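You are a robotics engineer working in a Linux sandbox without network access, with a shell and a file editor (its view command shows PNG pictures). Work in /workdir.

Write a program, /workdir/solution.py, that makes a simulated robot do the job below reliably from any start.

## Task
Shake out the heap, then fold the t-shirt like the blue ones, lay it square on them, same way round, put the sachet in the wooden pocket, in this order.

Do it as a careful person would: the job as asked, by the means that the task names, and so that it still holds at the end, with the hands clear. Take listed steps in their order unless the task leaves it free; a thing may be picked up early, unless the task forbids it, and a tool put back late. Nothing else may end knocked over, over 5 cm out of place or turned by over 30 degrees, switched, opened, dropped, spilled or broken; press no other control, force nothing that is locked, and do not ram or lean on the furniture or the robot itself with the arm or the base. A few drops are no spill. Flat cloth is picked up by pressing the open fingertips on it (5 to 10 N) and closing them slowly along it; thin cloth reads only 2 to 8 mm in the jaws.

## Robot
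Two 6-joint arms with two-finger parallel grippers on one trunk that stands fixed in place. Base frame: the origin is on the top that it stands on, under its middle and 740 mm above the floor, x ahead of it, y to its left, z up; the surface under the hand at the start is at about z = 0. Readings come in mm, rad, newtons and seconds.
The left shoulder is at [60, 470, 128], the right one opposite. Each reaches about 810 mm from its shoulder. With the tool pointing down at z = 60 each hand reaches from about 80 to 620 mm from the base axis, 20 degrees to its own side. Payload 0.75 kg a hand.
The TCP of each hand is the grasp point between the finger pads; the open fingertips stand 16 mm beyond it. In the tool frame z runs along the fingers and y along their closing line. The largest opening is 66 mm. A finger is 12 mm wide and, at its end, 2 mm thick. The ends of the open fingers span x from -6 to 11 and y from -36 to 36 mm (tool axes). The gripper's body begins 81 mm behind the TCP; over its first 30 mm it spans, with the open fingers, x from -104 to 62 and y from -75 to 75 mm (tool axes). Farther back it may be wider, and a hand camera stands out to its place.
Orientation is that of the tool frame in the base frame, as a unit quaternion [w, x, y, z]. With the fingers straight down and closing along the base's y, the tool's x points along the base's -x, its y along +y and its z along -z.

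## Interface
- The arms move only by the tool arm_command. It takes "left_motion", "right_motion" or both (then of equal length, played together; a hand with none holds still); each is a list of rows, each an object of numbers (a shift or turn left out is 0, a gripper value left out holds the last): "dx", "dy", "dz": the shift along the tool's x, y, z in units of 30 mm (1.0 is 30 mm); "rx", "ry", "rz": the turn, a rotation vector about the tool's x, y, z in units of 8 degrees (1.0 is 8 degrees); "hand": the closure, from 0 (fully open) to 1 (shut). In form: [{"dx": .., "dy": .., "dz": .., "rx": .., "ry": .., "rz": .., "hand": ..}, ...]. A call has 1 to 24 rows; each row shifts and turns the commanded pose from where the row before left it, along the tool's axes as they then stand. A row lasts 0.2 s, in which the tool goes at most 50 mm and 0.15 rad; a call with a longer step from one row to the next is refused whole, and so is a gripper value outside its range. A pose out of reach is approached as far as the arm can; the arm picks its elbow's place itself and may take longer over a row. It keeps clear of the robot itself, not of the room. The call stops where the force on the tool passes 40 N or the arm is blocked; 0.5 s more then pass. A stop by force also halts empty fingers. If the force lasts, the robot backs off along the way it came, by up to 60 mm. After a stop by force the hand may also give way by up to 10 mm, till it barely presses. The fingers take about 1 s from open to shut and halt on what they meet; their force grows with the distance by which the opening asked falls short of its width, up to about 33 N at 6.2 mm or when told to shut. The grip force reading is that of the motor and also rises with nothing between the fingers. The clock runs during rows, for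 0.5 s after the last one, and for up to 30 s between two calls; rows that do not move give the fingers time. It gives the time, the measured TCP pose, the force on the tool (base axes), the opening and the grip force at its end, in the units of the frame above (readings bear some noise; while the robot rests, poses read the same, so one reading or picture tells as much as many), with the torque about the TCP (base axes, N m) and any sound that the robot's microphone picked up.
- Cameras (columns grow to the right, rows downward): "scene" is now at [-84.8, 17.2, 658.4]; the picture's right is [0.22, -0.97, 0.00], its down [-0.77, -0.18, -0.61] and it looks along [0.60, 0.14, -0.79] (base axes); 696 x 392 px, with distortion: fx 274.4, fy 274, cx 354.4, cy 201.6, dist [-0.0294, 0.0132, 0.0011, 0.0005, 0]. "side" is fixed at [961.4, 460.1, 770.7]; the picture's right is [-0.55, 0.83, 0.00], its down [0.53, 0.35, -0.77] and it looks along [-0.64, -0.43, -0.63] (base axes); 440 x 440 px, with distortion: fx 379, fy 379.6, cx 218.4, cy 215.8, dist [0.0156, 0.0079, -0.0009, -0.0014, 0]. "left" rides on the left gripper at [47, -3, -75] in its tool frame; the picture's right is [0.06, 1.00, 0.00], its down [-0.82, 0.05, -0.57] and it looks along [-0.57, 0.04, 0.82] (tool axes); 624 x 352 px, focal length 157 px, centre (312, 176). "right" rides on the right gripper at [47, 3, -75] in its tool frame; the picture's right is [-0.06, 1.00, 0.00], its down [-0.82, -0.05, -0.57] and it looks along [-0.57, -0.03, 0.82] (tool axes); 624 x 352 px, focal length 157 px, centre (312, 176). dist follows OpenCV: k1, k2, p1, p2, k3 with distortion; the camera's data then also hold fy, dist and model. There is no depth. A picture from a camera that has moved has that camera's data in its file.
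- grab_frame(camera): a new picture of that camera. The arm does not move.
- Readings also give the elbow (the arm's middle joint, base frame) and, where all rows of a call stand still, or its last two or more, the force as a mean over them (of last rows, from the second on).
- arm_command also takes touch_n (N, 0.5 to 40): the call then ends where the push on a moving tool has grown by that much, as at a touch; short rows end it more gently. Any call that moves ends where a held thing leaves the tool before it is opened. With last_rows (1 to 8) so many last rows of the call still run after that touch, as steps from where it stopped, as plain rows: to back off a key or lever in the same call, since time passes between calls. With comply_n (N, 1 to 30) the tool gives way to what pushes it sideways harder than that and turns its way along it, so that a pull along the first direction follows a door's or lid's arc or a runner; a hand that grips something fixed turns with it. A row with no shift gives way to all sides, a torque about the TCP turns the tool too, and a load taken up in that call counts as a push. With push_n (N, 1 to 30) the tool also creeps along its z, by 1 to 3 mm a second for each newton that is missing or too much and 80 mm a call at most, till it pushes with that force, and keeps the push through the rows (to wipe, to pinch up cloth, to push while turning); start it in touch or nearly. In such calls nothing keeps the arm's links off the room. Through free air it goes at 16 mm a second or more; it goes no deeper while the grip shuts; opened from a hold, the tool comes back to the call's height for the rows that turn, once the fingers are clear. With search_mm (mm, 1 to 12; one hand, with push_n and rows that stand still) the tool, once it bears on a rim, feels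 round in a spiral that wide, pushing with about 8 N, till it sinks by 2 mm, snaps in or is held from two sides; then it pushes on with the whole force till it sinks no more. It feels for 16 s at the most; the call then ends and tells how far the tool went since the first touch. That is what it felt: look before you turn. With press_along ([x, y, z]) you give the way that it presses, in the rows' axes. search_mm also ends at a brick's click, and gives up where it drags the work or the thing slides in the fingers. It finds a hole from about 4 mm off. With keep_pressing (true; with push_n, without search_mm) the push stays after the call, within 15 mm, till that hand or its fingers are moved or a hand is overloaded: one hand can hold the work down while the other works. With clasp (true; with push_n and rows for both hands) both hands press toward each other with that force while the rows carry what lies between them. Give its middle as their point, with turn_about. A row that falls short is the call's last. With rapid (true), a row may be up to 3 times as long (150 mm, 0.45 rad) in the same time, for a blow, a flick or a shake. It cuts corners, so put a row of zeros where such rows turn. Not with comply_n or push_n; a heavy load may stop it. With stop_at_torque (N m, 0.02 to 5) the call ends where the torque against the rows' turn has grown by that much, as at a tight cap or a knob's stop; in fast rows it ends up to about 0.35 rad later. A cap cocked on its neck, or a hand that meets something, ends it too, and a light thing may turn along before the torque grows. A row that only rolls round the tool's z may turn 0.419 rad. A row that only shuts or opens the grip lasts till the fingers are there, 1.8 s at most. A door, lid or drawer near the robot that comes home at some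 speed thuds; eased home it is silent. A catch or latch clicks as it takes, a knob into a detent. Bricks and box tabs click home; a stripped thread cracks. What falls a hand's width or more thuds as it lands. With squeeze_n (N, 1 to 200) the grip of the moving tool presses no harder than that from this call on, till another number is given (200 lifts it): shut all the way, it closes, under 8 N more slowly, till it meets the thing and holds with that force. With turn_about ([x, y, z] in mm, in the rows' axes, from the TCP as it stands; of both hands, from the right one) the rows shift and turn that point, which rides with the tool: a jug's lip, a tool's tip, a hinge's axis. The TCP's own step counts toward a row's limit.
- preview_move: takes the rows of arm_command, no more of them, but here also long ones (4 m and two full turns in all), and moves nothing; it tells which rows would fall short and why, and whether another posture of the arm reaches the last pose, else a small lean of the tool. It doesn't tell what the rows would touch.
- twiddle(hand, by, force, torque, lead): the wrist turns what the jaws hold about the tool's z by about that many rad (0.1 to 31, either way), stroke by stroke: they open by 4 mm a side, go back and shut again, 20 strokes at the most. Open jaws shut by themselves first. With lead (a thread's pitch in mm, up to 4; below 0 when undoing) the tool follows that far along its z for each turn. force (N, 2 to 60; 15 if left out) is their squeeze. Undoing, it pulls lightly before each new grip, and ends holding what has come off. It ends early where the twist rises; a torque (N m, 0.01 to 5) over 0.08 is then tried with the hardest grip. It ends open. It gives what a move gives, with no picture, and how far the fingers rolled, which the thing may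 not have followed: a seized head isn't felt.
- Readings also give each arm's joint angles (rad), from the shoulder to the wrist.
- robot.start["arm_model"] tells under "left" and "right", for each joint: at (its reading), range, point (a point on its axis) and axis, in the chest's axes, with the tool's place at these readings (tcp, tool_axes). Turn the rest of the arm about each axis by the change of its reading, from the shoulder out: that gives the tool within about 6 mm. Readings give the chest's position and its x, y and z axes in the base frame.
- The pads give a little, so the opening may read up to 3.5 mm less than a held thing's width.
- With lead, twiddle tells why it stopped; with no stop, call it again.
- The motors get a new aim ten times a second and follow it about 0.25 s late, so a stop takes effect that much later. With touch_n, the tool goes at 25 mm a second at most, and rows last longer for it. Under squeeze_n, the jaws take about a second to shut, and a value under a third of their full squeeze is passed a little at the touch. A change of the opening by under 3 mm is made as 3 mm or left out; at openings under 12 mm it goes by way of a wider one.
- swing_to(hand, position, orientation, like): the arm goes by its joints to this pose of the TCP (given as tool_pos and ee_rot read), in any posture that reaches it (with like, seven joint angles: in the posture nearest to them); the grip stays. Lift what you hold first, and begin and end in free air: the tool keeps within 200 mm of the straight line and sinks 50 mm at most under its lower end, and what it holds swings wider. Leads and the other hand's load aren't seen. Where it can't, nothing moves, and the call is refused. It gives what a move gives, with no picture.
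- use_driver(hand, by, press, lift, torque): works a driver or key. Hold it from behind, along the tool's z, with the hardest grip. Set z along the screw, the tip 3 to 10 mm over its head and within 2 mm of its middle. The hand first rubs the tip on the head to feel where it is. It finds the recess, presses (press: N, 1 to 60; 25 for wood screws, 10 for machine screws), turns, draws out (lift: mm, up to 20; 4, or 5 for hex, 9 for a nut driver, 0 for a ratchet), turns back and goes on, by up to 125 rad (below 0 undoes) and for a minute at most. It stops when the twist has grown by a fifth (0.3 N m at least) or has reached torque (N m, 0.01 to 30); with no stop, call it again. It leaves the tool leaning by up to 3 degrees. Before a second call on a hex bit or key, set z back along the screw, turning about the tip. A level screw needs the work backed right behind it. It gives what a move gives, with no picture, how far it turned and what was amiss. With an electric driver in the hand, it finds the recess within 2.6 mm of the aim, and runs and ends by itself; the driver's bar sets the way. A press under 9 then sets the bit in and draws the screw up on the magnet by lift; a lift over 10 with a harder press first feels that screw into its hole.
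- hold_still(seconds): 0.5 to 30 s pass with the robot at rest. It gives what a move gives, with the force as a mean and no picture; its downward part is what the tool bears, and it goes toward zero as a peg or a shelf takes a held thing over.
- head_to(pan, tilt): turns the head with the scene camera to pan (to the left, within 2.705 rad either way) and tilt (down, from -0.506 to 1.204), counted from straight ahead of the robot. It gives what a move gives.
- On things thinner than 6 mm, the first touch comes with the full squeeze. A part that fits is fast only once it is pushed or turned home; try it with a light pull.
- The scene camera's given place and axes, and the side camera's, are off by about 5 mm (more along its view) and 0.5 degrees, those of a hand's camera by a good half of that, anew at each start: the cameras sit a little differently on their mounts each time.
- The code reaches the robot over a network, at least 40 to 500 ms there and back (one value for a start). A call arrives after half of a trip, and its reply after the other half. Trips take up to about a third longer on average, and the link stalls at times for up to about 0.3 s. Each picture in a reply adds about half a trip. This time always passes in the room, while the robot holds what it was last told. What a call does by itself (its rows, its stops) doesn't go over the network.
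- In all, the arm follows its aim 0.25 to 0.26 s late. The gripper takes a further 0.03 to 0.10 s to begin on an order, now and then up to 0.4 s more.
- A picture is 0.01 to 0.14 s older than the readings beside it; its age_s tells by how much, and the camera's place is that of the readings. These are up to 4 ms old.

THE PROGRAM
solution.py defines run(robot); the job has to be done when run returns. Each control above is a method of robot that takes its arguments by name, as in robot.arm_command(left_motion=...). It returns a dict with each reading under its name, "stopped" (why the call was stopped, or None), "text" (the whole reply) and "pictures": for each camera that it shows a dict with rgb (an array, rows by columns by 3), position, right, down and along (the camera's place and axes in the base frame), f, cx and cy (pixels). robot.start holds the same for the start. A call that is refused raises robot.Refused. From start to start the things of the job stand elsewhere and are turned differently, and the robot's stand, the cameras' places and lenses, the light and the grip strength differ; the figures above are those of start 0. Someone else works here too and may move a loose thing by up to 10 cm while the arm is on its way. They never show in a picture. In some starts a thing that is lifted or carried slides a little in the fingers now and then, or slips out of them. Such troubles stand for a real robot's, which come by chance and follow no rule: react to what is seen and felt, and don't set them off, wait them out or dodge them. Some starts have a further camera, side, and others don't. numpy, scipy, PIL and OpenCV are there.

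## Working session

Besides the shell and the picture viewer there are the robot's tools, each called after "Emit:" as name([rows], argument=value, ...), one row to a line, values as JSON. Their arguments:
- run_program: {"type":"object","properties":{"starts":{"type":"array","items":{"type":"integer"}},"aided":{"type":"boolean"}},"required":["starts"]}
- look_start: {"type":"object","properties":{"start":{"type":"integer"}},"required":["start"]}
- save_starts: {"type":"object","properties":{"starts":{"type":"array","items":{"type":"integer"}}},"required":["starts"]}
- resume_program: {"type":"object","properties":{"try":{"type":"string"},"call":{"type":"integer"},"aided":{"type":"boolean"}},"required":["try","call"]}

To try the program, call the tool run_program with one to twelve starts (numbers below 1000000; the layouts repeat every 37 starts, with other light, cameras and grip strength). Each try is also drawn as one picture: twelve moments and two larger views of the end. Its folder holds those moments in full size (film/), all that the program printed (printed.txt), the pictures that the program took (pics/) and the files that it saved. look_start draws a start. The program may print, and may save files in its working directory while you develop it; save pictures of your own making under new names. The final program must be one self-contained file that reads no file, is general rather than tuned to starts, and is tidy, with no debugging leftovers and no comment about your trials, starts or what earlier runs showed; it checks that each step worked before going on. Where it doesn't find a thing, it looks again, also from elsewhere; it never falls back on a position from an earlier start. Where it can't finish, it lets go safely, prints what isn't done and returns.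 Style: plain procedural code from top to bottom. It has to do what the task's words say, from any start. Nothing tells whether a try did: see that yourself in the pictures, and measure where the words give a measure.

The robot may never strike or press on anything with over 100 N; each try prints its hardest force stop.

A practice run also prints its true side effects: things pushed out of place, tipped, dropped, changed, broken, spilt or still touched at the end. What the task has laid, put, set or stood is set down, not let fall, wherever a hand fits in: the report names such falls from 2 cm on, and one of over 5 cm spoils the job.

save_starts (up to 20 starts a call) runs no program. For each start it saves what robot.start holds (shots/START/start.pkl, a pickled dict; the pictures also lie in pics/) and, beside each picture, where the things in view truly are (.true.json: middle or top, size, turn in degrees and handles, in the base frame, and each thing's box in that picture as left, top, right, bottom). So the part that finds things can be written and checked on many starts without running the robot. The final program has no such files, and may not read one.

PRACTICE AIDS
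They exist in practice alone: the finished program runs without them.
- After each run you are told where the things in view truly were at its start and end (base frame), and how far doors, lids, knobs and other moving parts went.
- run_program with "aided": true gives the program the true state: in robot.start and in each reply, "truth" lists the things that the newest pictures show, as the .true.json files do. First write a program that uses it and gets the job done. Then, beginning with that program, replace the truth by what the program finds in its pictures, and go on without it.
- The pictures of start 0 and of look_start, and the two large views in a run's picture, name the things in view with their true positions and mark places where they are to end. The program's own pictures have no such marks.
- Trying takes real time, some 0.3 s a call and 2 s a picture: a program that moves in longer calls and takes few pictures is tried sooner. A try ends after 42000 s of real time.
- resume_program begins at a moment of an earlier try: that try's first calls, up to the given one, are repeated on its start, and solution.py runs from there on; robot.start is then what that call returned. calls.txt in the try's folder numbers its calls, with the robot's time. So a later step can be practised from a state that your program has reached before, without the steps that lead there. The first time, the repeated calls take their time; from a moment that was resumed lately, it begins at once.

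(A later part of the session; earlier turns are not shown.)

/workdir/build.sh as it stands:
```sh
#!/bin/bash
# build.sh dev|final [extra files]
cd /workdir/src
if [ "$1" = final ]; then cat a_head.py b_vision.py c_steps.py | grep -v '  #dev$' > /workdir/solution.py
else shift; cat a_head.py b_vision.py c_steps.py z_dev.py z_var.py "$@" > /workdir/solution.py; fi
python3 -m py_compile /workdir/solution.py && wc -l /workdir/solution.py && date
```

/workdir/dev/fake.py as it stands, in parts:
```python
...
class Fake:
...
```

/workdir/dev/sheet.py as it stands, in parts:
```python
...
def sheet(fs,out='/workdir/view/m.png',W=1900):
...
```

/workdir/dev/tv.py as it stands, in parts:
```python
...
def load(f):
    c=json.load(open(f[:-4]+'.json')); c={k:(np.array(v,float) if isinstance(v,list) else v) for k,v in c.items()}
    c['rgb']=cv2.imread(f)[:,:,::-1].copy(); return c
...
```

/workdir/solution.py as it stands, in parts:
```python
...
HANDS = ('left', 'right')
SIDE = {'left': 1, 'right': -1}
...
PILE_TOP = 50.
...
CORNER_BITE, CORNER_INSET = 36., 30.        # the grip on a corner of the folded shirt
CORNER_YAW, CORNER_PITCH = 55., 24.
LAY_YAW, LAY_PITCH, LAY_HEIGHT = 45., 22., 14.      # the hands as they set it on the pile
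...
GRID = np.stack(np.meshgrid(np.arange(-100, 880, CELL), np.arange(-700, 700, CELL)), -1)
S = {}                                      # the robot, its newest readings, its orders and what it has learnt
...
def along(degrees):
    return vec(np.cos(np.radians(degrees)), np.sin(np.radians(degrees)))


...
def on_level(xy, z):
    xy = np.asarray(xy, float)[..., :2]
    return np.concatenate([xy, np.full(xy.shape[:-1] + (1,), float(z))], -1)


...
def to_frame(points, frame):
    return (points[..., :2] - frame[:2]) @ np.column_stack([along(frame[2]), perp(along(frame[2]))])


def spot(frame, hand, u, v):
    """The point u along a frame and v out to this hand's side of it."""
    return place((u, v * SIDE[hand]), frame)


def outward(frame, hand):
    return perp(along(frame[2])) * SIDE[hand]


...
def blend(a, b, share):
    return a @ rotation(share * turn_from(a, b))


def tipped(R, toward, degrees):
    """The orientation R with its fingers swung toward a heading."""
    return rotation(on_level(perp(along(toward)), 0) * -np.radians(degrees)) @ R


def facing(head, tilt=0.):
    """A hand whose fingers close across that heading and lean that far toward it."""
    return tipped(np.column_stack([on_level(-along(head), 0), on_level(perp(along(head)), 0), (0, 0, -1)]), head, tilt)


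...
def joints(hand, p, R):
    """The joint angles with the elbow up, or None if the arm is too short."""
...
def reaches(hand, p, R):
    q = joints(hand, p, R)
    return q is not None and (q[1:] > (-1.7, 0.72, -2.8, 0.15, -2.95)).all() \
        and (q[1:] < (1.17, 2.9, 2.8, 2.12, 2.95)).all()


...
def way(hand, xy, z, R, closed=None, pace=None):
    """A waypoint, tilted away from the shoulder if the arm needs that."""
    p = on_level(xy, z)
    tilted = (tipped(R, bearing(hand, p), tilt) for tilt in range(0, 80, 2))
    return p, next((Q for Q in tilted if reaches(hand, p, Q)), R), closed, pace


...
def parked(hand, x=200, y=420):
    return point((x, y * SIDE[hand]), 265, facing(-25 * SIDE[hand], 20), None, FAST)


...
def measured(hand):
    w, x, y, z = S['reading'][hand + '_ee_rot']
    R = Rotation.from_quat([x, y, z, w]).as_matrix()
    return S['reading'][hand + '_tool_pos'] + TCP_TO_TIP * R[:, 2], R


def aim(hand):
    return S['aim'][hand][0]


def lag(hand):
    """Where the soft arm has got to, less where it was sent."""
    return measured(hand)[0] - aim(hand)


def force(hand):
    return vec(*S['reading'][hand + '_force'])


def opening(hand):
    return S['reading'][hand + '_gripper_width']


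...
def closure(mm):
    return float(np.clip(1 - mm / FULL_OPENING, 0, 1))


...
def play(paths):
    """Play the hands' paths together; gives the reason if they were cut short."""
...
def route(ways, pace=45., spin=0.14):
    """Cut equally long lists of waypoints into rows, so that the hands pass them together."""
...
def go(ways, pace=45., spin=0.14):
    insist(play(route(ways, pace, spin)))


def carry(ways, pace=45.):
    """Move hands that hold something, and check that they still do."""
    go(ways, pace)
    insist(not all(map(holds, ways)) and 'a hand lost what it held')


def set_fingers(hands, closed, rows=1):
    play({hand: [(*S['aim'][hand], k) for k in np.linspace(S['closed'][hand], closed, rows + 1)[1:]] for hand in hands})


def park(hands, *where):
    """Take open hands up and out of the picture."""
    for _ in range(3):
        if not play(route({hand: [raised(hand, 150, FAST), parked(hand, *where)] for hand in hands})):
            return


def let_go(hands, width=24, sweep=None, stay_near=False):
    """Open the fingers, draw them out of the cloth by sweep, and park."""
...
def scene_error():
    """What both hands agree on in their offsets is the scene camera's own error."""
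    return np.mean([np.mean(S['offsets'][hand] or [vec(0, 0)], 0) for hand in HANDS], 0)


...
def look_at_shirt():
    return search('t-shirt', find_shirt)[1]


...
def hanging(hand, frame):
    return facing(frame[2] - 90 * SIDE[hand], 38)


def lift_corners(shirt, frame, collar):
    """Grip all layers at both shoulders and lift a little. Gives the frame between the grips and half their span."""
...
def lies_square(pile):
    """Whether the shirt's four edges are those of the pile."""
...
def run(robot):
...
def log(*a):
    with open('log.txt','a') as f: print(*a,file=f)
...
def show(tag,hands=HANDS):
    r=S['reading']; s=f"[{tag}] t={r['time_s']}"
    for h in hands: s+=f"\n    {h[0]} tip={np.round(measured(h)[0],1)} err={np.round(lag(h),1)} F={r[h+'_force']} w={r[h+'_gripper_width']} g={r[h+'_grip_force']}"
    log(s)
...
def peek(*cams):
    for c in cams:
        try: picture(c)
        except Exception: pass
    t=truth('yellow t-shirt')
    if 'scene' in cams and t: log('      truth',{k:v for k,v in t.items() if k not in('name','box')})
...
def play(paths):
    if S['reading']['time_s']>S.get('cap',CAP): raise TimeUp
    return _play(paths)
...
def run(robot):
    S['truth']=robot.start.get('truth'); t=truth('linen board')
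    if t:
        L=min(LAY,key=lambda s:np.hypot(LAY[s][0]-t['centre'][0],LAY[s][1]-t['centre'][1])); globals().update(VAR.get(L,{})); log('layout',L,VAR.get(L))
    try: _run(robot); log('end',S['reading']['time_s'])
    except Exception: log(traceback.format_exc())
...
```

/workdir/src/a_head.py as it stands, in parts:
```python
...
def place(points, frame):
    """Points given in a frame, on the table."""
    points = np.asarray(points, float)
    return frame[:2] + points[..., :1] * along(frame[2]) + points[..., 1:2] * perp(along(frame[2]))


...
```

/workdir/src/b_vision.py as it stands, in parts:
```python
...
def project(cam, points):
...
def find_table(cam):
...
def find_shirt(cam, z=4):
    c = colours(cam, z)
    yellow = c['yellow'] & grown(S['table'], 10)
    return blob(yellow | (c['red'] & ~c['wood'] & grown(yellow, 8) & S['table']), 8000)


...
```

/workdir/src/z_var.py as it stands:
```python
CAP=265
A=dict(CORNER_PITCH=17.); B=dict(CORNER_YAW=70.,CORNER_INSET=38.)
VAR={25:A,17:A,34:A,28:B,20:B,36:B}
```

```bash
cd /workdir && sed -n 68,84p runs/018_start36/calls.txt | cut -c1-150; cat dev/exp1.py | head -40; python3 - <<'EOF'
import sys; sys.path.insert(0,'/workdir')
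import solution as m, numpy as np
m.log=lambda *a:None
vec=m.vec
for h,p in (('left',vec(275,290,64)),('left',vec(245,280,64)),('right',vec(270,140,64)),('right',vec(245,140,64))):
  for yaw in (45,60,75,90):
    s=''
    for pitch in (22,35,45,55,65):
        R=m.tipped(m.facing(-4-(90+yaw)*m.SIDE[h],6),-4-yaw*m.SIDE[h],pitch); q=m.joints(h,p,R)
        s+=f'  {pitch}:{"ok" if m.reaches(h,p,R) else "NO"} {None if q is None else np.round(q[1:],1)}'
    print(h,p[:2],yaw,s)
EOF
```

```text
68 135.5 s arm_command
69 138.7 s arm_command
70 138.8 s grab_frame
71 142.1 s arm_command
72 142.3 s grab_frame
73 142.7 s grab_frame
74 143.2 s grab_frame
75 145.7 s arm_command
76 145.9 s grab_frame
77 146.3 s grab_frame
78 148.4 s arm_command
79 149.5 s arm_command
80 151.0 s arm_command
81 152.6 s arm_command
82 154.8 s arm_command
83 155.0 s grab_frame
84 155.3 s grab_frame
def hold(h,edge,out,bite,gap=9.,tilt=0.,pitch=4.,**more):
    head=max((heading(perp(out)),heading(-perp(out))),key=lambda a:along(a)@along(0.7*radial(h,edge)))
    R=reach(h,[lift(edge,-8),lift(edge+8*along(head),50)],head,tilt,(heading(-out),pitch))
    return dict(edge=edge,out=out,bite=bite,gap=gap,R=R,pitch=pitch,ahead=along(head)*max(0,14-0.7*np.degrees(np.arccos(-R[2,2]))),**more)
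def span(g): return (g['bite']+g['gap'])/np.cos(np.radians(g.get('pitch',0)))
def hover(T,G,z):
    ways={}
    for h,g in G.items():
        c=closure(span(g)); p=T[h]+g.get('ahead',0)
        ways[h]=[way(h,p-0.15*(p-aim(h)[0][:2]),z+55,g['R'],c,FAST),way(h,p,z,g['R'],c)]
    return go(**ways)
def press_shut(T,G,surface=2.):
    level={h:max(surface,span(g)/2*np.sin(np.radians(g.get('pitch',0)))) for h,g in G.items()}
    go(**{h:at(T[h],level[h]+18,g['R'],closure(span(g)),14) for h,g in G.items()})
    give={h:np.linalg.norm(T[h]-shoulder(h)[:2])/375 for h in G}; lag={h:tip(h)-aim(h)[0] for h in G}
    off={h:np.clip(lag[h][:2],-6,6)+1.5*along(radial(h,T[h])) for h in G}
    go(**{h:at(T[h]-off[h],level[h]-np.clip(lag[h][2],-6,8)-V.get('F',3)*give[h],G[h]['R'],None,9) for h in G}); log('   lag',{h:np.round(lag[h],1) for h in G}); show('down',G)
    if V.get('pics'): snap('side',*G)
    paths={}
    for h,g in G.items():
        p,R=S['cmd'][h]; force=S['r'][h+'_force'][2]
        p=p-A(0,0,np.clip(10-force,0,8)*give[h]-np.clip(force-18,0,6)*give[h]/2)
        shift=-lift(g['out']*g.get('follow',0.35)*(g['bite']+g['gap']),level[h]-surface)
        paths[h]=[(p,R,S['grip'][h])]+[(p+shift*k,R,1.) for k in(0.05,0.3,0.65,1,1,1)]
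    S['squeeze']=30; play(paths); S['squeeze']=200
    if any(S['r'][h+'_grip_force']<10 and holds(h) for h in G): grip(1.,G)
    show('pinch',G)
    if V.get('pics'): snap('side',*G)
    return {h:g for h,g in G.items() if not holds(h)}
def fold_hem(shirt,x):
    x,P=measure_strip(shirt,x); top=P[np.abs(P[:,1])<80,0].max(); G={}; across={}; shoulders={}
    for h in HANDS:
        Q=rim(shirt,x,h); v=across[h]=np.clip(width_at(Q,Q[:,0].min()+25)-V.get('in5',19),62,80); line=Q[np.abs(Q[:,1]-v)<6,0]
        G[h]=hold(h,spot(x,h,line.min(),v),-along(x[2]),V.get('b5',20),tilt=LEAN[h],pitch=V.get('p5',7)); shoulders[h]=np.median(line[line>300])
    if not pinch(shirt,G,4.,6.): return None
    start={h:to_frame(g['found'],x)[0]+g['bite'] for h,g in G.items()}; ways={}; common=(S['bias']['left']+S['bias']['right'])/4
    land=np.mean(list(shoulders.values()))-V.get('b6',29); log('   shoulders',shoulders,'across',across,'land',land,'start',start)
    for h in HANDS:
        L=(land-start[h])/2; ways[h]=[]
        for a in np.radians([20,45,70,95,120,145,165,178]):
left [275. 290.] 45   22:ok [-0.3  2.5 -0.4  0.7  2.2]  35:ok [-0.4  2.7 -0.8  0.5  2.6]  45:NO [-0.4  2.8 -1.3  0.5 -3. ]  55:ok [-0.4  2.9 -1.9  0.6 -2.4]  65:NO [-0.2  3.  -2.2  0.9 -2. ]
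left [275. 290.] 60   22:ok [-0.3  2.5 -0.5  0.8  2.6]  35:NO [-0.3  2.6 -0.9  0.7  3. ]  45:ok [-0.3  2.7 -1.2  0.7 -2.8]  55:ok [-0.2  2.8 -1.5  0.9 -2.4]  65:ok [-0.1  2.8 -1.7  1.1 -2.1]
left [275. 290.] 75   22:ok [-0.2  2.4 -0.5  0.9  2.9]  35:NO [-0.2  2.5 -0.8  0.9 -3. ]  45:ok [-0.2  2.6 -1.1  0.9 -2.7]  55:ok [-0.1  2.6 -1.2  1.  -2.4]  65:ok [ 0.   2.7 -1.4  1.2 -2.1]
left [275. 290.] 90   22:NO [-0.1  2.3 -0.5  1.   3.1]  35:ok [-0.1  2.4 -0.7  1.  -2.8]  45:ok [-0.1  2.4 -0.9  1.1 -2.6]  55:ok [ 0.   2.5 -1.1  1.2 -2.3]  65:ok [ 0.1  2.5 -1.2  1.3 -2.1]
left [245. 280.] 45   22:ok [-0.4  2.6 -0.3  0.7  2. ]  35:ok [-0.5  2.7 -0.6  0.4  2.4]  45:NO [-0.5  2.8 -1.3  0.3  3. ]  55:NO [-0.5  3.  -2.   0.5 -2.4]  65:NO [-0.3  3.1 -2.4  0.8 -1.9]
left [245. 280.] 60   22:ok [-0.4  2.5 -0.4  0.8  2.4]  35:ok [-0.4  2.7 -0.8  0.6  2.9]  45:ok [-0.4  2.8 -1.2  0.7 -2.9]  55:ok [-0.3  2.9 -1.5  0.8 -2.4]  65:NO [-0.2  2.9 -1.8  1.  -2. ]
left [245. 280.] 75   22:ok [-0.3  2.5 -0.5  0.9  2.8]  35:NO [-0.3  2.6 -0.8  0.8 -3.1]  45:ok [-0.3  2.7 -1.1  0.9 -2.7]  55:ok [-0.2  2.7 -1.3  1.  -2.4]  65:ok [-0.   2.8 -1.4  1.2 -2.1]
left [245. 280.] 90   22:NO [-0.2  2.4 -0.5  1.   3. ]  35:ok [-0.2  2.5 -0.8  1.  -2.9]  45:ok [-0.1  2.5 -1.   1.1 -2.6]  55:ok [-0.   2.6 -1.1  1.2 -2.3]  65:ok [ 0.1  2.6 -1.2  1.3 -2.1]
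right [270. 140.] 45   22:ok [ 0.9  0.8 -0.1  1.1 -1. ]  35:ok [ 0.7  1.1 -0.4  0.8 -0.8]  45:ok [ 0.6  1.3 -0.7  0.6 -0.5]  55:ok [ 0.6  1.5 -1.2  0.5  0. ]  65:ok [ 0.6  1.6 -1.8  0.5  0.6]
right [270. 140.] 60   22:ok [ 0.8  0.8  0.   1.1 -1.3]  35:ok [ 0.7  1.2 -0.1  0.7 -1.3]  45:ok [ 0.6  1.4 -0.3  0.4 -1.1]  55:ok [ 0.6  1.5 -1.2  0.2 -0.2]  65:ok [ 0.6  1.6 -2.4  0.3  1. ]
right [270. 140.] 75   22:ok [ 0.9  0.8  0.1  1.1 -1.7]  35:ok [ 0.7  1.2  0.2  0.7 -1.8]  45:ok [ 0.6  1.4  0.4  0.4 -1.9]  55:ok [ 0.6  1.5  1.2  0.2 -2.8]  65:ok [0.6 1.7 2.6 0.3 2.1]
right [270. 140.] 90   22:NO [ 0.9  0.6  0.2  1.3 -2. ]  35:ok [ 0.7  1.1  0.4  0.8 -2.2]  45:ok [ 0.7  1.3  0.7  0.6 -2.5]  55:NO [ 0.6  1.5  1.2  0.5 -3. ]  65:ok [0.6 1.6 1.8 0.5 2.6]
right [245. 140.] 45   22:ok [ 0.8  0.8 -0.1  1.1 -0.9]  35:ok [ 0.7  1.2 -0.4  0.8 -0.7]  45:ok [ 0.6  1.3 -0.7  0.6 -0.4]  55:ok [ 0.6  1.5 -1.3  0.5  0.1]  65:ok [ 0.6  1.6 -1.8  0.6  0.6]
right [245. 140.] 60   22:ok [ 0.8  0.9 -0.   1.1 -1.3]  35:ok [ 0.6  1.2 -0.1  0.6 -1.2]  45:ok [ 0.6  1.4 -0.4  0.4 -1. ]  55:ok [ 0.6  1.6 -1.3  0.2 -0. ]  65:ok [ 0.6  1.7 -2.3  0.3  1. ]
right [245. 140.] 75   22:ok [ 0.8  0.9  0.1  1.1 -1.6]  35:ok [ 0.6  1.2  0.2  0.7 -1.7]  45:ok [ 0.6  1.4  0.3  0.4 -1.9]  55:NO [ 0.6  1.6  1.3  0.1 -2.8]  65:ok [0.6 1.7 2.8 0.3 1.9]
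right [245. 140.] 90   22:ok [ 0.9  0.8  0.2  1.2 -1.9]  35:ok [ 0.7  1.2  0.4  0.8 -2.1]  45:ok [ 0.6  1.4  0.7  0.5 -2.5]  55:NO [ 0.6  1.5  1.3  0.4 -3. ]  65:ok [0.6 1.6 1.9 0.5 2.6]
```

```bash
cd /workdir && cat > src/x_exp.py <<'EOF'


# ---- experiment
def tension(frame):
    return (force('right') - force('left'))[:2] @ outward(frame, 'left') / 2
def stretch(frame, least, most, step=5):
    for k in range(0, most, step):
        go({hand: [way(hand, aim(hand)[:2] + step * outward(frame, hand), aim(hand)[2], S['aim'][hand][1])] for hand in HANDS})
        log('   stretch', round(norm(aim('left')-aim('right'))/2), 'measured', round(norm(measured('left')[0]-measured('right')[0])/2,1), 'T', round(tension(frame),1), [opening(h) for h in HANDS])
        if tension(frame) > least: break
    return norm(aim('left') - aim('right')) / 2
def lay_on_pile(middle, span, hang, collar, pile):
    carry({hand: [way(hand, spot(middle, hand, -back, span), z, hanging(hand, middle))
                  for back, z in ((70, hang - 15), (110, PILE_TOP + hang + 45))] for hand in HANDS}, 35)
    peek('side'); log('T',tension(middle))
    span = stretch(middle, X['T'], 35)
    peek('side','scene')
    end = (collar - hang) / 2 + X.get('du',0)
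    fold = end + hang
    log('   hang', round(hang), 'collar', round(collar), 'span', round(span), 'pile', np.round(pile, 1))
    def follow(*stations):
        ways = {}
        out = outward(pile, 'left'); apart = (lag('left') - lag('right'))[:2] @ out / 2
        for hand, tilt, last_tilt in (('left', 30, 8), ('right', 42, 20)):
            upright, off = facing(pile[2] - 90 * SIDE[hand], tilt), np.clip(lag(hand), -20, 20) * (1, 1, 0.85)
            off[:2] -= apart * outward(pile, hand)
            last = tipped(facing(pile[2] - (90 + LAY_YAW) * SIDE[hand], last_tilt), pile[2] - LAY_YAW * SIDE[hand], LAY_PITCH)
            ways[hand] = [way(hand, spot(pile, hand, u, span) - off[:2], PILE_TOP + z - off[2], blend(upright, last, share), None, pace) for u, z, share, pace in stations]
        carry(ways)
        log('   lag', {h: np.round(lag(h)) for h in HANDS}, 'T', round(tension(pile),1))
    def arc(angle, slack):
        up, back = (hang - slack) * along(angle)
        return fold - back, 6 + up, (angle - 15) / 70, 26
    follow((fold + 14, hang + 50, 0, 35), (fold + 14, hang + 30, 0, 12))
    follow((fold + 10, hang - 12, 0, 15), arc(15, 14))
    follow(arc(35, 12), arc(52, 10))
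    follow(arc(70, 7), (end + 8, 40, 1, 20))
    follow((end, LAY_HEIGHT, 1, 10))
    show('set'); peek('side', 'scene')
    if X.get('pull'):
        S['squeeze'] = X['sq']; set_fingers(HANDS, 1., 3); show('light')
        for k in range(X['pull']):
            r=play(route({hand: [way(hand, aim(hand)[:2] + 9 * along(pile[2] + X['dir'] * SIDE[hand]), aim(hand)[2], S['aim'][hand][1])] for hand in HANDS},5)); show('pull'); peek('side')
            if r: break
        S['squeeze'] = 200
    let_go(HANDS, 26, {hand: X['sweep'] * along(pile[2] + (180 - LAY_YAW) * SIDE[hand]) for hand in HANDS})
def _run(robot):
    S.update(robot=robot, reading=robot.start, view=(0,1.0), home=None, squeeze=200, pinched={}, told=dict.fromkeys(HANDS, 200), closed=dict.fromkeys(HANDS, closure(24)),
             offset={hand: vec(1, .5) for hand in HANDS}, offsets={hand: [vec(1,.5)] for hand in HANDS}, board=vec(139.2,225.7,-3.7))
    S['aim'] = {hand: parked(hand)[:2] for hand in HANDS}
    S['table'] = (GRID[...,0]<640)&(np.abs(GRID[...,1])<600)
    globals().update(X.get('set',{}))
    frame, fold, collar, pile = vec(132.4,-55.3,1.5), 205.5, 425.3, vec(315.7,212.2,-3.7)
    middle, span = lift_corners(look_at_shirt(), frame, collar)
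    gripped = to_frame(middle[:2] - scene_error(), frame)[0]
    lay_on_pile(middle, span, gripped - fold, collar - gripped, pile + on_level(scene_error(), 0))
    lies_square(pile)
VAR={}
X=dict(T=7,pull=3,sq=4,dir=105,sweep=14,du=-4,set=dict(CORNER_YAW=70.,CORNER_INSET=38.,LAY_PITCH=30.,LAY_HEIGHT=24.))
EOF
./build.sh dev x_exp.py && cat > dev/dryx.py <<'EOF'
import sys,importlib.util; sys.path.insert(0,'/workdir/dev')
from fake import *
from tv import load
spec=importlib.util.spec_from_file_location('sol','/workdir/solution.py'); m=importlib.util.module_from_spec(spec); spec.loader.exec_module(m)
f=Fake(36); f.st['text']=''
for h in m.HANDS:
    f.st[h+'_grip_force']=30; f.st[h+'_force']=[0,0,11]
m.S.update(robot=f,reading=f.start,squeeze=200,told=dict.fromkeys(m.HANDS,200),closed=dict.fromkeys(m.HANDS,0.)); m.S['aim']={h:m.measured(h) for h in m.HANDS}
m.log=lambda *a:print(*a) if any(k in str(a) for k in('reach','Trace','STOP','MISH')) else None; m.park(m.HANDS)
P={'scene':load('runs/018_start36/pics/094_scene.png'),'left':load(sorted(__import__('glob').glob('runs/018_start36/pics/09*_left.png'))[0]),'right':load(sorted(__import__('glob').glob('runs/018_start36/pics/09*_right.png'))[0])}
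f.grab_frame=lambda camera:{'pictures':{camera:dict(P[camera])}}; m.shoulder_hangs=lambda h:False; m.peek=lambda *a:None; m.lies_square=lambda p:None; m.truth=lambda n:None
t=f.t; m.run(f); print('time',f.t-t)
EOF
ls runs/018_start36/pics/09*png; python3 dev/dryx.py
```

```text
1520 /workdir/solution.py
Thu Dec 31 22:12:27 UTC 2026
runs/018_start36/pics/090_scene.png
runs/018_start36/pics/091_scene.png
runs/018_start36/pics/093_left.png
runs/018_start36/pics/094_right.pngTraceback (most recent call last):
  File "/workdir/dev/dryx.py", line 10, in <module>
    P={'scene':load('runs/018_start36/pics/094_scene.png'),'left':load(sorted(__import__('glob').glob('runs/018_start36/pics/09*_left.png'))[0]),'right':load(sorted(__import__('glob').glob('runs/018_start36/pics/09*_right.png'))[0])}
               ~~~~^^^^^^^^^^^^^^^^^^^^^^^^^^^^^^^^^^^^^^^
  File "/workdir/dev/tv.py", line 6, in load
    c=json.load(open(f[:-4]+'.json')); c={k:(np.array(v,float) if isinstance(v,list) else v) for k,v in c.items()}
                ~~~~^^^^^^^^^^^^^^^^
FileNotFoundError: [Errno 2] No such file or directory: 'runs/018_start36/pics/094_scene.json'
```

```bash
cd /workdir && sed -i 's/094_scene/091_scene/' dev/dryx.py && python3 dev/dryx.py
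```

```text
time 35.99999999999999
```

Emit:
resume_program(try="runs/018_start36", call=71, aided=true)

```text
start 36: the program ran to its end; ended at 183 s after 38 calls; force stops 0; side effects: linen board was pushed out of place; picture: runs/019_start36/film.png
truly, at the start (base frame, mm): yellow t-shirt middle [266.0, -3.0, 32.0], its own corners (two of the hem, then the upper outer ends) [[338.0, 31.0, 1.0], [273.0, -4.0, 1.0], [183.0, 70.0, 1.0], [345.0, -54.0, 1.0]], the middle of its top edge [179.0, -13.0, 5.0], 20% lying open; sachet middle [405.0, -459.0, 11.0], turned -54.0 degrees; wooden pocket top [251.0, 360.0, 8.0], turned 79.0 degrees; folded blue t-shirt middle [425.0, 324.0, 39.0], turned 80.0 degrees; folded blue t-shirt middle [424.0, 335.0, 18.0], turned 79.0 degrees; linen board middle [378.0, 336.0, 13.0], turned 79.0 degrees
truly, at the end (base frame, mm): yellow t-shirt middle [328.0, 214.0, 66.0], its own corners (two of the hem, then the upper outer ends) [[255.0, 214.0, 59.0], [261.0, 283.0, 73.0], [346.0, 203.0, 67.0], [344.0, 211.0, 61.0]], the middle of its top edge [245.0, 234.0, 74.0], 27% lying open; sachet middle [405.0, -459.0, 11.0], turned -54.0 degrees; wooden pocket top [140.0, 230.0, 8.0], turned 85.0 degrees; folded blue t-shirt middle [316.0, 213.0, 39.0], turned 86.0 degrees; linen board middle [268.0, 220.0, 13.0], turned 85.0 degrees; folded blue t-shirt middle [315.0, 222.0, 18.0], turned 85.0 degrees
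```

```bash
cd /workdir; cut -c1-260 runs/019_start36/log.txt | tail -62; cat > dev/ex.py <<'EOF'
import sys; sys.path.insert(0,'/workdir/dev')
from sheet import *
fs=[]
for r in sys.argv[1:]:
    fs+=[None]+sorted(glob.glob(r+'/pics/*_side.png'))[int(os.environ.get('A',2)):]+sorted(glob.glob(r+'/pics/*_scene.png'))[-1:]
sheet(fs)
EOF
H=460 Z=68 B=170,470,60,360 python3 dev/ex.py runs/019_start36
```

```text
layout 12 None
   corner left [np.float64(2.0), np.float64(0.0), np.float64(0.0), np.float64(-2.0)]
   corner left [np.float64(0.0), np.float64(6.0), np.float64(12.0)]
   corner right [np.float64(-4.0), np.float64(-1.0), np.float64(-1.0), np.float64(0.0)]
   corner right [np.float64(0.0), np.float64(2.0), np.float64(6.0)]
   lag {'left': array([0.7, 0.3, 7.5]), 'right': array([ 0.5, -1.9, -0.7])} F {'left': np.float64(1.4), 'right': np.float64(1.7)}
[down] t=150.4
    l tip=[499.9  42.3  10.6] err=[ 1.9 -0.5 14.9] F=[-0.1, 4.3, 16.0] w=46.5 g=0.0
    r tip=[ 500.4 -127.3   12. ] err=[ 1.8 -0.3  7.4] F=[1.8, 0.9, 3.0] w=46.7 g=0.0
[down] t=152.0
    r tip=[ 500.3 -126.4   11.9] err=[ 1.7  0.6 19.2] F=[-6.0, -6.8, 20.1] w=48.5 g=0.1
[pinch] t=154.2
    l tip=[494.7  17.5   7.2] err=[ 5.7  1.8 16.2] F=[-5.9, 7.3, 6.2] w=5.5 g=32.8
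    r tip=[ 494.6 -104.8    6.6] err=[ 6.2 -3.8 17.1] F=[-3.8, -6.2, 11.2] w=6.0 g=32.9
   beyond left 18.0 w 5.3
   beyond right 21.0 w 5.5
T 0.9706160173730779
   stretch 73 measured 71.3 T 4.7 [5.1, 5.3]
   stretch 78 measured 75.3 T 5.9 [5.1, 5.3]
   stretch 83 measured 79.5 T 7.3 [5.1, 5.3]
      truth {'centre': [376.0, -56.0, 172.0], 'corners': [[328.0, 40.0, 119.0], [355.0, -166.0, 126.0], [399.0, -158.0, 123.0], [381.0, 51.0, 222.0]], 'top_z': 272.0, 'own_corners': [[389.0, -76.0, 239.0], [382.0, 2.0, 242.0], [384.0, -74.0, 166.0], [369.0, -5
   hang 150 collar 70 span 83 pile [316.7 212.7  -3.7]
   lag {'left': array([-1., -3., -1.]), 'right': array([-2., -0.,  2.])} T 0.3
   lag {'left': array([ 1., -1., -5.]), 'right': array([  1.,   3., -19.])} T 8.1
   lag {'left': array([-1., -2., -0.]), 'right': array([ -0.,   1., -18.])} T 7.6
   lag {'left': array([-1., -2.,  0.]), 'right': array([  0.,   1., -12.])} T 7.9
   lag {'left': array([-1., -2.,  3.]), 'right': array([ 1.,  0., -6.])} T 7.5
[set] t=173.1
    l tip=[278.3 297.   76.9] err=[-0.7 -1.9  3.3] F=[1.3, -4.6, 1.2] w=4.8 g=33.4
    r tip=[268.3 133.   78. ] err=[ 1.   0.4 -6.4] F=[2.9, 10.4, 2.2] w=5.3 g=32.6
      truth {'centre': [331.0, 206.0, 68.0], 'corners': [[233.0, 130.0, 84.0], [397.0, 88.0, 62.0], [408.0, 307.0, 66.0], [247.0, 293.0, 90.0]], 'top_z': 112.0, 'own_corners': [[262.0, 183.0, 73.0], [268.0, 264.0, 83.0], [349.0, 200.0, 67.0], [347.0, 207.0, 60
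[light] t=175.0
    l tip=[278.2 297.3  76.4] err=[-0.8 -1.6  2.8] F=[1.9, -1.9, 0.2] w=6.2 g=4.1
    r tip=[267.8 132.1  76.4] err=[ 0.5 -0.5 -8. ] F=[1.8, 6.9, 0.1] w=7.6 g=5.1
[pull] t=176.1
    l tip=[276.6 304.   74.9] err=[-0.6 -3.8  1.3] F=[3.9, -6.5, -2.3] w=6.4 g=5.6
    r tip=[264.7 124.6  70.8] err=[  0.3   0.5 -13.5] F=[3.8, 12.2, -0.2] w=7.8 g=6.0
   STOPPED 177.9 stopped in row 2 (right hand): the held thing left the tool; the commanded pose is now the measured one []
[pull] t=177.9
    l tip=[276.4 314.5  74.4] err=[0. 0. 0.] F=[-1.3, -1.4, -0.2] w=6.0 g=3.3
    r tip=[260.8 113.8  66.1] err=[0. 0. 0.] F=[-1.1, -1.9, -0.9] w=0.0 g=6.3
== 182.1 on pile: near far left left right right [ -2. -14.  16.  11.   3.  21.]
      truth {'centre': [328.0, 214.0, 66.0], 'corners': [[206.0, 168.0, 54.0], [391.0, 90.0, 67.0], [416.0, 299.0, 63.0], [239.0, 316.0, 65.0]], 'top_z': 95.0, 'own_corners': [[255.0, 214.0, 59.0], [261.0, 283.0, 73.0], [346.0, 203.0, 67.0], [344.0, 211.0, 61.
       [{'centre': [405.0, -459.0, 11.0], 'yaw': -54.0, 'tilt': 0}, {'top': [140.0, 230.0, 8.0], 'yaw': 85.0}, {'centre': [316.0, 213.0, 39.0], 'yaw': 86.0, 'tilt': 0}, {'centre': [315.0, 222.0, 18.0], 'yaw': 85.0, 'tilt': 0}]
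end 182.1
```

View /workdir/view/m.png

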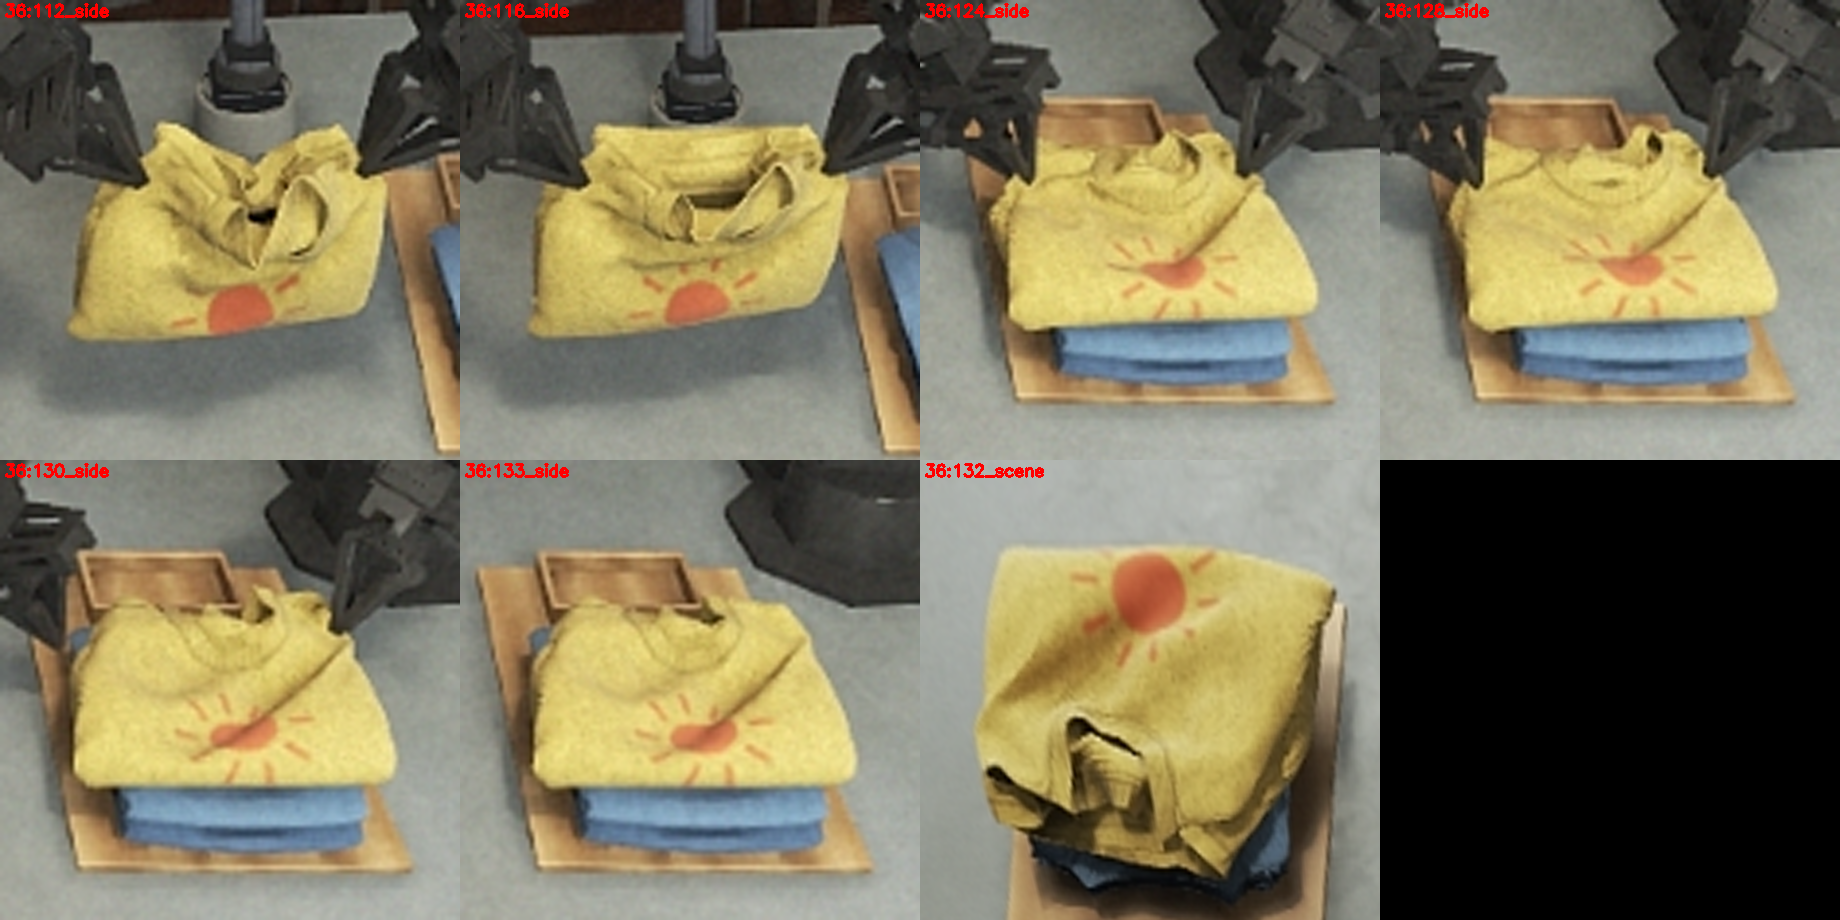

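```bash
cd /workdir && ls -la --time-style=full-iso runs/019_start36 runs/019_start36/pics | awk '{print $7,$9}' | head -20; ls -la --time-style=full-iso runs/018_start*/film.png | awk '{print $7,$9}'
```

```text
 
 
23:16:35.921434306 .
22:14:00.329602966 ..
00:00:00.000000000 calls.txt
23:16:35.905434307 film
00:00:00.000000000 film.png
23:16:03.197435776 log.txt
23:16:03.189858801 pics
22:14:00.821514015 printed.txt
22:14:00.338602762 solution.py
 
 
 
23:16:03.189858801 .
23:16:35.921434306 ..
00:00:00.000000000 093_scene.json
00:00:00.000000000 093_scene.png
00:00:00.000000000 095_left.json
00:00:00.000000000 095_left.png
00:00:00.000000000 runs/018_start13/film.png
00:00:00.000000000 runs/018_start18/film.png
00:00:00.000000000 runs/018_start25/film.png
00:00:00.000000000 runs/018_start26/film.png
00:00:00.000000000 runs/018_start28/film.png
00:00:00.000000000 runs/018_start3/film.png
00:00:00.000000000 runs/018_start34/film.png
00:00:00.000000000 runs/018_start36/film.png
00:00:00.000000000 runs/018_start46/film.png
00:00:00.000000000 runs/018_start54/film.png
00:00:00.000000000 runs/018_start57/film.png
00:00:00.000000000 runs/018_start64/film.png
```

```bash
cd /workdir && sed -n '/strip/,/on pile/p' runs/018_start46/log.txt | grep -v "truth\|centre" | cut -c1-160; ls runs/018_start46/pics/*.png | xargs -n1 basename | tr '\n' ' '; python3 - <<'EOF'
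import cv2,glob,numpy as np
r='runs/018_start46/pics/'
a=[cv2.resize(cv2.imread(r+f'{n}_side.png')[y:y+110,x:x+110],(440,440),interpolation=cv2.INTER_CUBIC) for n,x,y in((108,105,205),(112,110,160),(115,190,220),(128,195,195))]
b=[cv2.resize(cv2.imread(f)[:264,90:534],(586,348),interpolation=cv2.INTER_CUBIC) for f in sorted(glob.glob(r+'*_left.png')+glob.glob(r+'*_right.png')) if 96<int(f.split('/')[-1][:3])<127]
while len(b)%3: b.append(b[0]*0)
rows=[np.hstack(a)[:,:1758]]+[np.hstack(b[i:i+3]) for i in range(0,len(b),3)]
cv2.imwrite('view/m.png',np.vstack(rows))
EOF
```

```text
== 114.5 strip [127.1 -23.9   2.2] 421.1037431099249 [(20, 79, 85), (60, 84, 87), (100, 87, 88), (140, 89, 86), (180, 89, 87), (220, 90, 89), (260, 90, 88), (30
   match left [-6. -4.] miss 0.014
   edge left [-2.  -0.1]
   match right [-6.  6.] miss 0.02
   edge right [-1. -0.]
   lag {'left': array([ 1.9, -0.9,  4.4]), 'right': array([2.4, 1. , 7.2])} F {'left': np.float64(2.0), 'right': np.float64(2.3)}
[down] t=120.4
    l tip=[115.9  33.5   8.2] err=[ 4.6 -2.7 13.2] F=[-2.5, 10.1, 18.5] w=29.8 g=0.1
    r tip=[122.9 -82.9   4.9] err=[ 3.1  3.3 12.3] F=[-1.0, -10.3, 21.6] w=29.0 g=0.7
[pinch] t=122.8
    l tip=[126.2  30.5   9.1] err=[-0.1 -6.2 13.9] F=[-3.8, 1.1, 13.1] w=2.9 g=21.2
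    r tip=[133.  -81.3   5.8] err=[-1.1  4.4 11.4] F=[-2.6, -2.9, 8.1] w=4.3 g=20.7
   shoulders [412. 411.] across {'left': np.float64(62.0), 'right': np.float64(65.78176048290283)} land 380
== 131.5 packet [203. 197.] 421.1037431099249
   work place (np.float64(64.78874148122604), array([120., 180.,  10.]))
== 131.5 board [ 2.588e+02  4.650e+02 -1.000e-01] goal [120. 180.  10.]
   board [ 2.588e+02  4.650e+02 -1.000e-01] by hand [251.3 451.5  -1.6]
[wall] t=138.8
    l tip=[246.5 389.9  11.2] err=[ 2.5 -1.4  1.7] F=[0.6, 2.2, 2.8] w=6.0 g=21.4
   at [122.28256224 177.34823672  10.76992044] goal [120. 180.  10.]
== 147.0 board [121.2 175.3  10.4] goal [120. 180.  10.]
   corner left [np.float64(-6.0), np.float64(-8.0), np.float64(-10.0), np.float64(-11.0)]
   corner left [np.float64(3.0), np.float64(7.0), None]
   corner right [np.float64(-5.0), np.float64(-3.0), np.float64(-2.0), np.float64(-3.0)]
   corner right [np.float64(6.0), np.float64(9.0), np.float64(12.0)]
   lag {'left': array([3.2, 0.7, 5.9]), 'right': array([ 0.6, -0.5,  9.1])} F {'left': np.float64(1.8), 'right': np.float64(2.2)}
[down] t=155.2
    l tip=[497.7  61.1  16.8] err=[ 6.7 -2.4 19.2] F=[3.8, -0.5, 18.2] w=48.0 g=0.2
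    r tip=[505.6 -90.2   8.7] err=[ 2.4  1.3 13.1] F=[-2.7, -3.1, 13.6] w=47.8 g=0.0
[pinch] t=157.3
    l tip=[485.4  41.7  11.3] err=[ 9.9  2.  18.3] F=[-4.0, 6.6, 9.9] w=6.2 g=12.4
    r tip=[493.5 -71.    1. ] err=[ 7.3 -2.  10.2] F=[7.4, 0.5, 11.2] w=5.3 g=21.3
   beyond left 19.0 w 5.3
   beyond right 7.0 w 4.8
   scene error [-5.5 -1.8]
   hang 160 collar 62 span 65 pile [290.1 203.5  10.4]
   lag {'left': array([ 2., -0., -7.]), 'right': array([ 0., -1.,  5.])}
   lag {'left': array([ 3., -0., -4.]), 'right': array([  3.,   2., -21.])}
   lag {'left': array([ 2.,  0., -2.]), 'right': array([ -0.,   1., -17.])}
   lag {'left': array([ 2., -2.,  4.]), 'right': array([ -1.,   0., -11.])}
   lag {'left': array([ 4., -2.,  5.]), 'right': array([  1.,  -1., -11.])}
[set] t=173.5
    l tip=[231.7 258.1  65.6] err=[ 3.6 -1.7  4.8] F=[0.5, -0.4, 3.3] w=5.3 g=21.3
    r tip=[255.1 130.   62. ] err=[  0.6  -1.  -11.1] F=[2.3, 9.3, 0.6] w=4.6 g=20.8
== 178.6 on pile: near far left left right right [-19.   8.  -3.  19.  -2.  -6.]
000_left.png 000_right.png 000_scene.png 000_side.png 003_scene.png 004_scene.png 005_scene.png 007_left.png 008_right.png 022_scene.png 024_left.png 025_right.png 037_scene.png 039_left.png 040_right.png 053_scene.png 055_left.png 056_right.png 071_scene.png 073_left.png 074_right.png 082_scene.png 083_scene.png 084_scene.png 086_left.png 091_scene.png 093_scene.png 094_scene.png 095_scene.png 097_left.png 098_right.png 104_side.png 105_left.png 106_right.png 108_side.png 109_left.png 110_right.png 112_side.png 113_scene.png 115_side.png 116_scene.png 120_side.png 121_scene.png 123_side.png 124_left.png 125_right.png 127_scene.png 128_side.png 129_scene.png 131_left.png 137_scene.png 139_left.png 143_scene.png 145_scene.png 147_scene.png 149_scene.png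 150_scene.png 151_scene.png 153_right.png 163_scene.png 164_scene.png 166_left.png 173_left.png 179_scene.png 180_scene.png 
```

View /workdir/view/m.png

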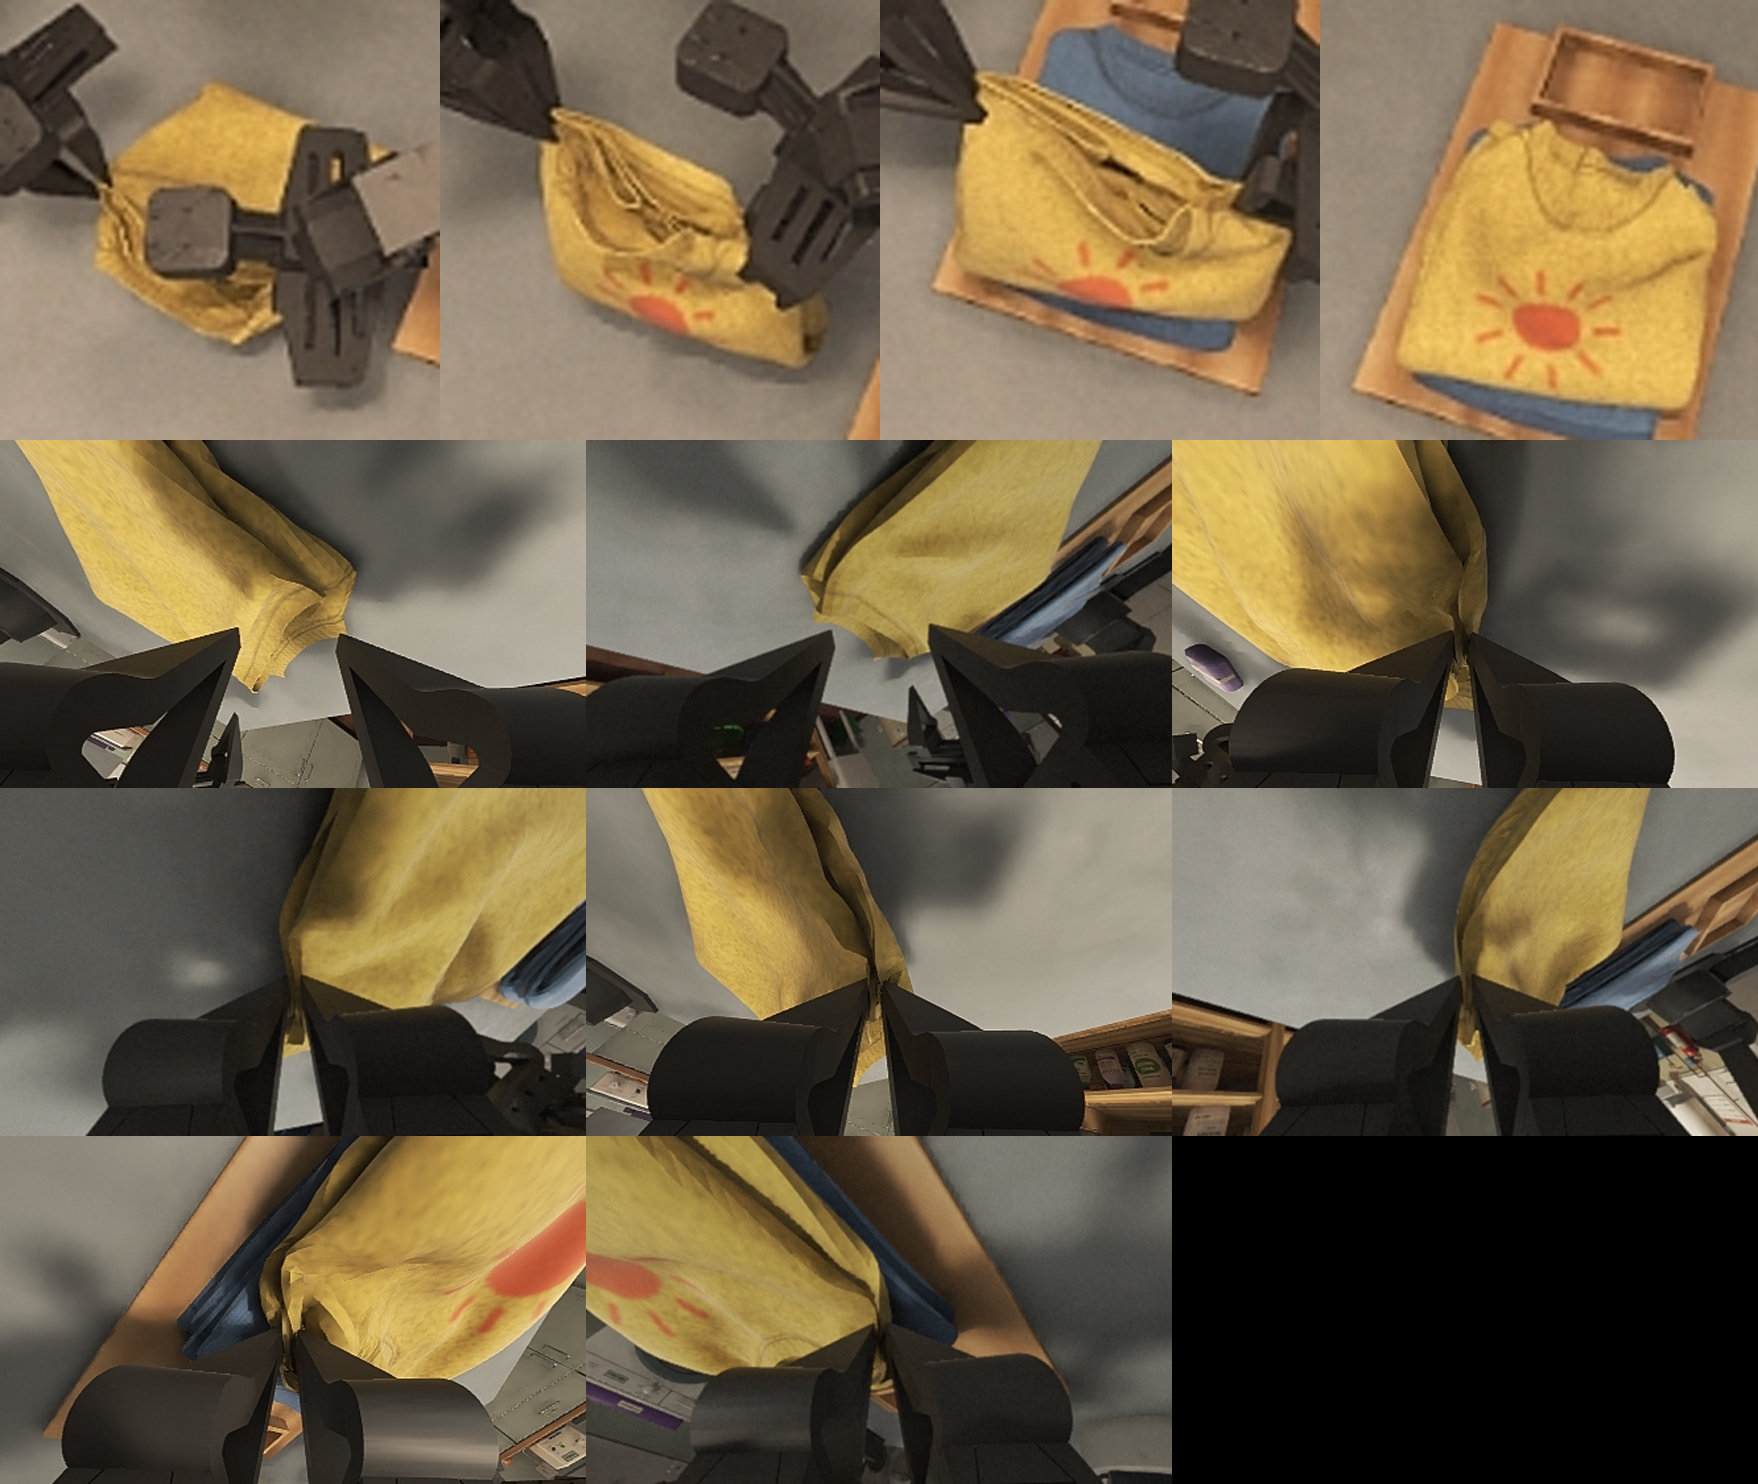

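```bash
cd /workdir && cat > dev/strips.py <<'EOF'
"""strips.py runs..: flat shirt, after waist, strip, packet, in the strip's frame with guide lines"""
import sys,re,glob; sys.path.insert(0,'/workdir/dev'); sys.path.insert(0,'/workdir')
from tv import load
import numpy as np, cv2, os, solution as m
m.log=lambda *a:None
rows=[]
for r in sys.argv[1:]:
    L=open(r+'/log.txt').read(); g=re.findall(r'strip \[([^\]]*)\]',L)
    if not g: continue
    fr=np.array(g[-1].split(),float)
    fs=sorted(glob.glob(r+'/pics/*_scene.png'))[1:]; cams=[load(f) for f in fs]; m.S['table']=m.find_table(cams[0]); pick={}
    for f,c in zip(fs,cams):
        sh=m.find_shirt(c)
        if sh is None: continue
        P=m.to_frame(m.GRID[sh],fr); ln=np.ptp(P[:,0]); w=np.ptp(P[:,1]); w0=np.ptp(P[P[:,0]<80,1]) if (P[:,0]<80).any() else 0
        k='flat' if ln>390 and w0>270 else 'waist' if ln>390 and w>290 else 'strip' if ln>390 and w<290 else 'packet' if 190<ln<280 and w<250 and abs(P[:,0].max()-425)<25 else None
        if k and not(k=='packet' and k in pick): pick[k]=c
    ims=[]
    for k in os.environ.get('K','strip,packet').split(','):
        u0=170 if k=='packet' else -20; W=250 if k in('flat','waist') else 135
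        uu,vv=np.meshgrid(np.arange(450,u0,-1.),np.arange(W,-W,-1.),indexing='ij')
        if k not in pick: ims.append(np.zeros(uu.shape+(3,),np.uint8)); continue
        im=cv2.remap(pick[k]['rgb'],m.project(pick[k],m.on_level(m.place(np.stack([uu,vv],-1),fr),6)),None,cv2.INTER_CUBIC)[:,:,::-1].copy()
        for v in(-94,94): im[::4,W+v]=(255,0,0)
        cv2.putText(im,r.split('start')[-1],(4,16),0,0.55,(0,0,255),2); ims.append(im)
    w=max(i.shape[1] for i in ims); rows.append(np.vstack([np.pad(i,((0,0),(0,w-i.shape[1]),(0,0))) for i in ims]))
n=int(os.environ.get('N',6))
while len(rows)%n: rows.append(rows[0]*0)
cv2.imwrite('/workdir/view/m.png',np.vstack([np.hstack(rows[i:i+n]) for i in range(0,len(rows),n)]))
EOF
python3 dev/strips.py runs/018_*
```

```text
(no output)
```

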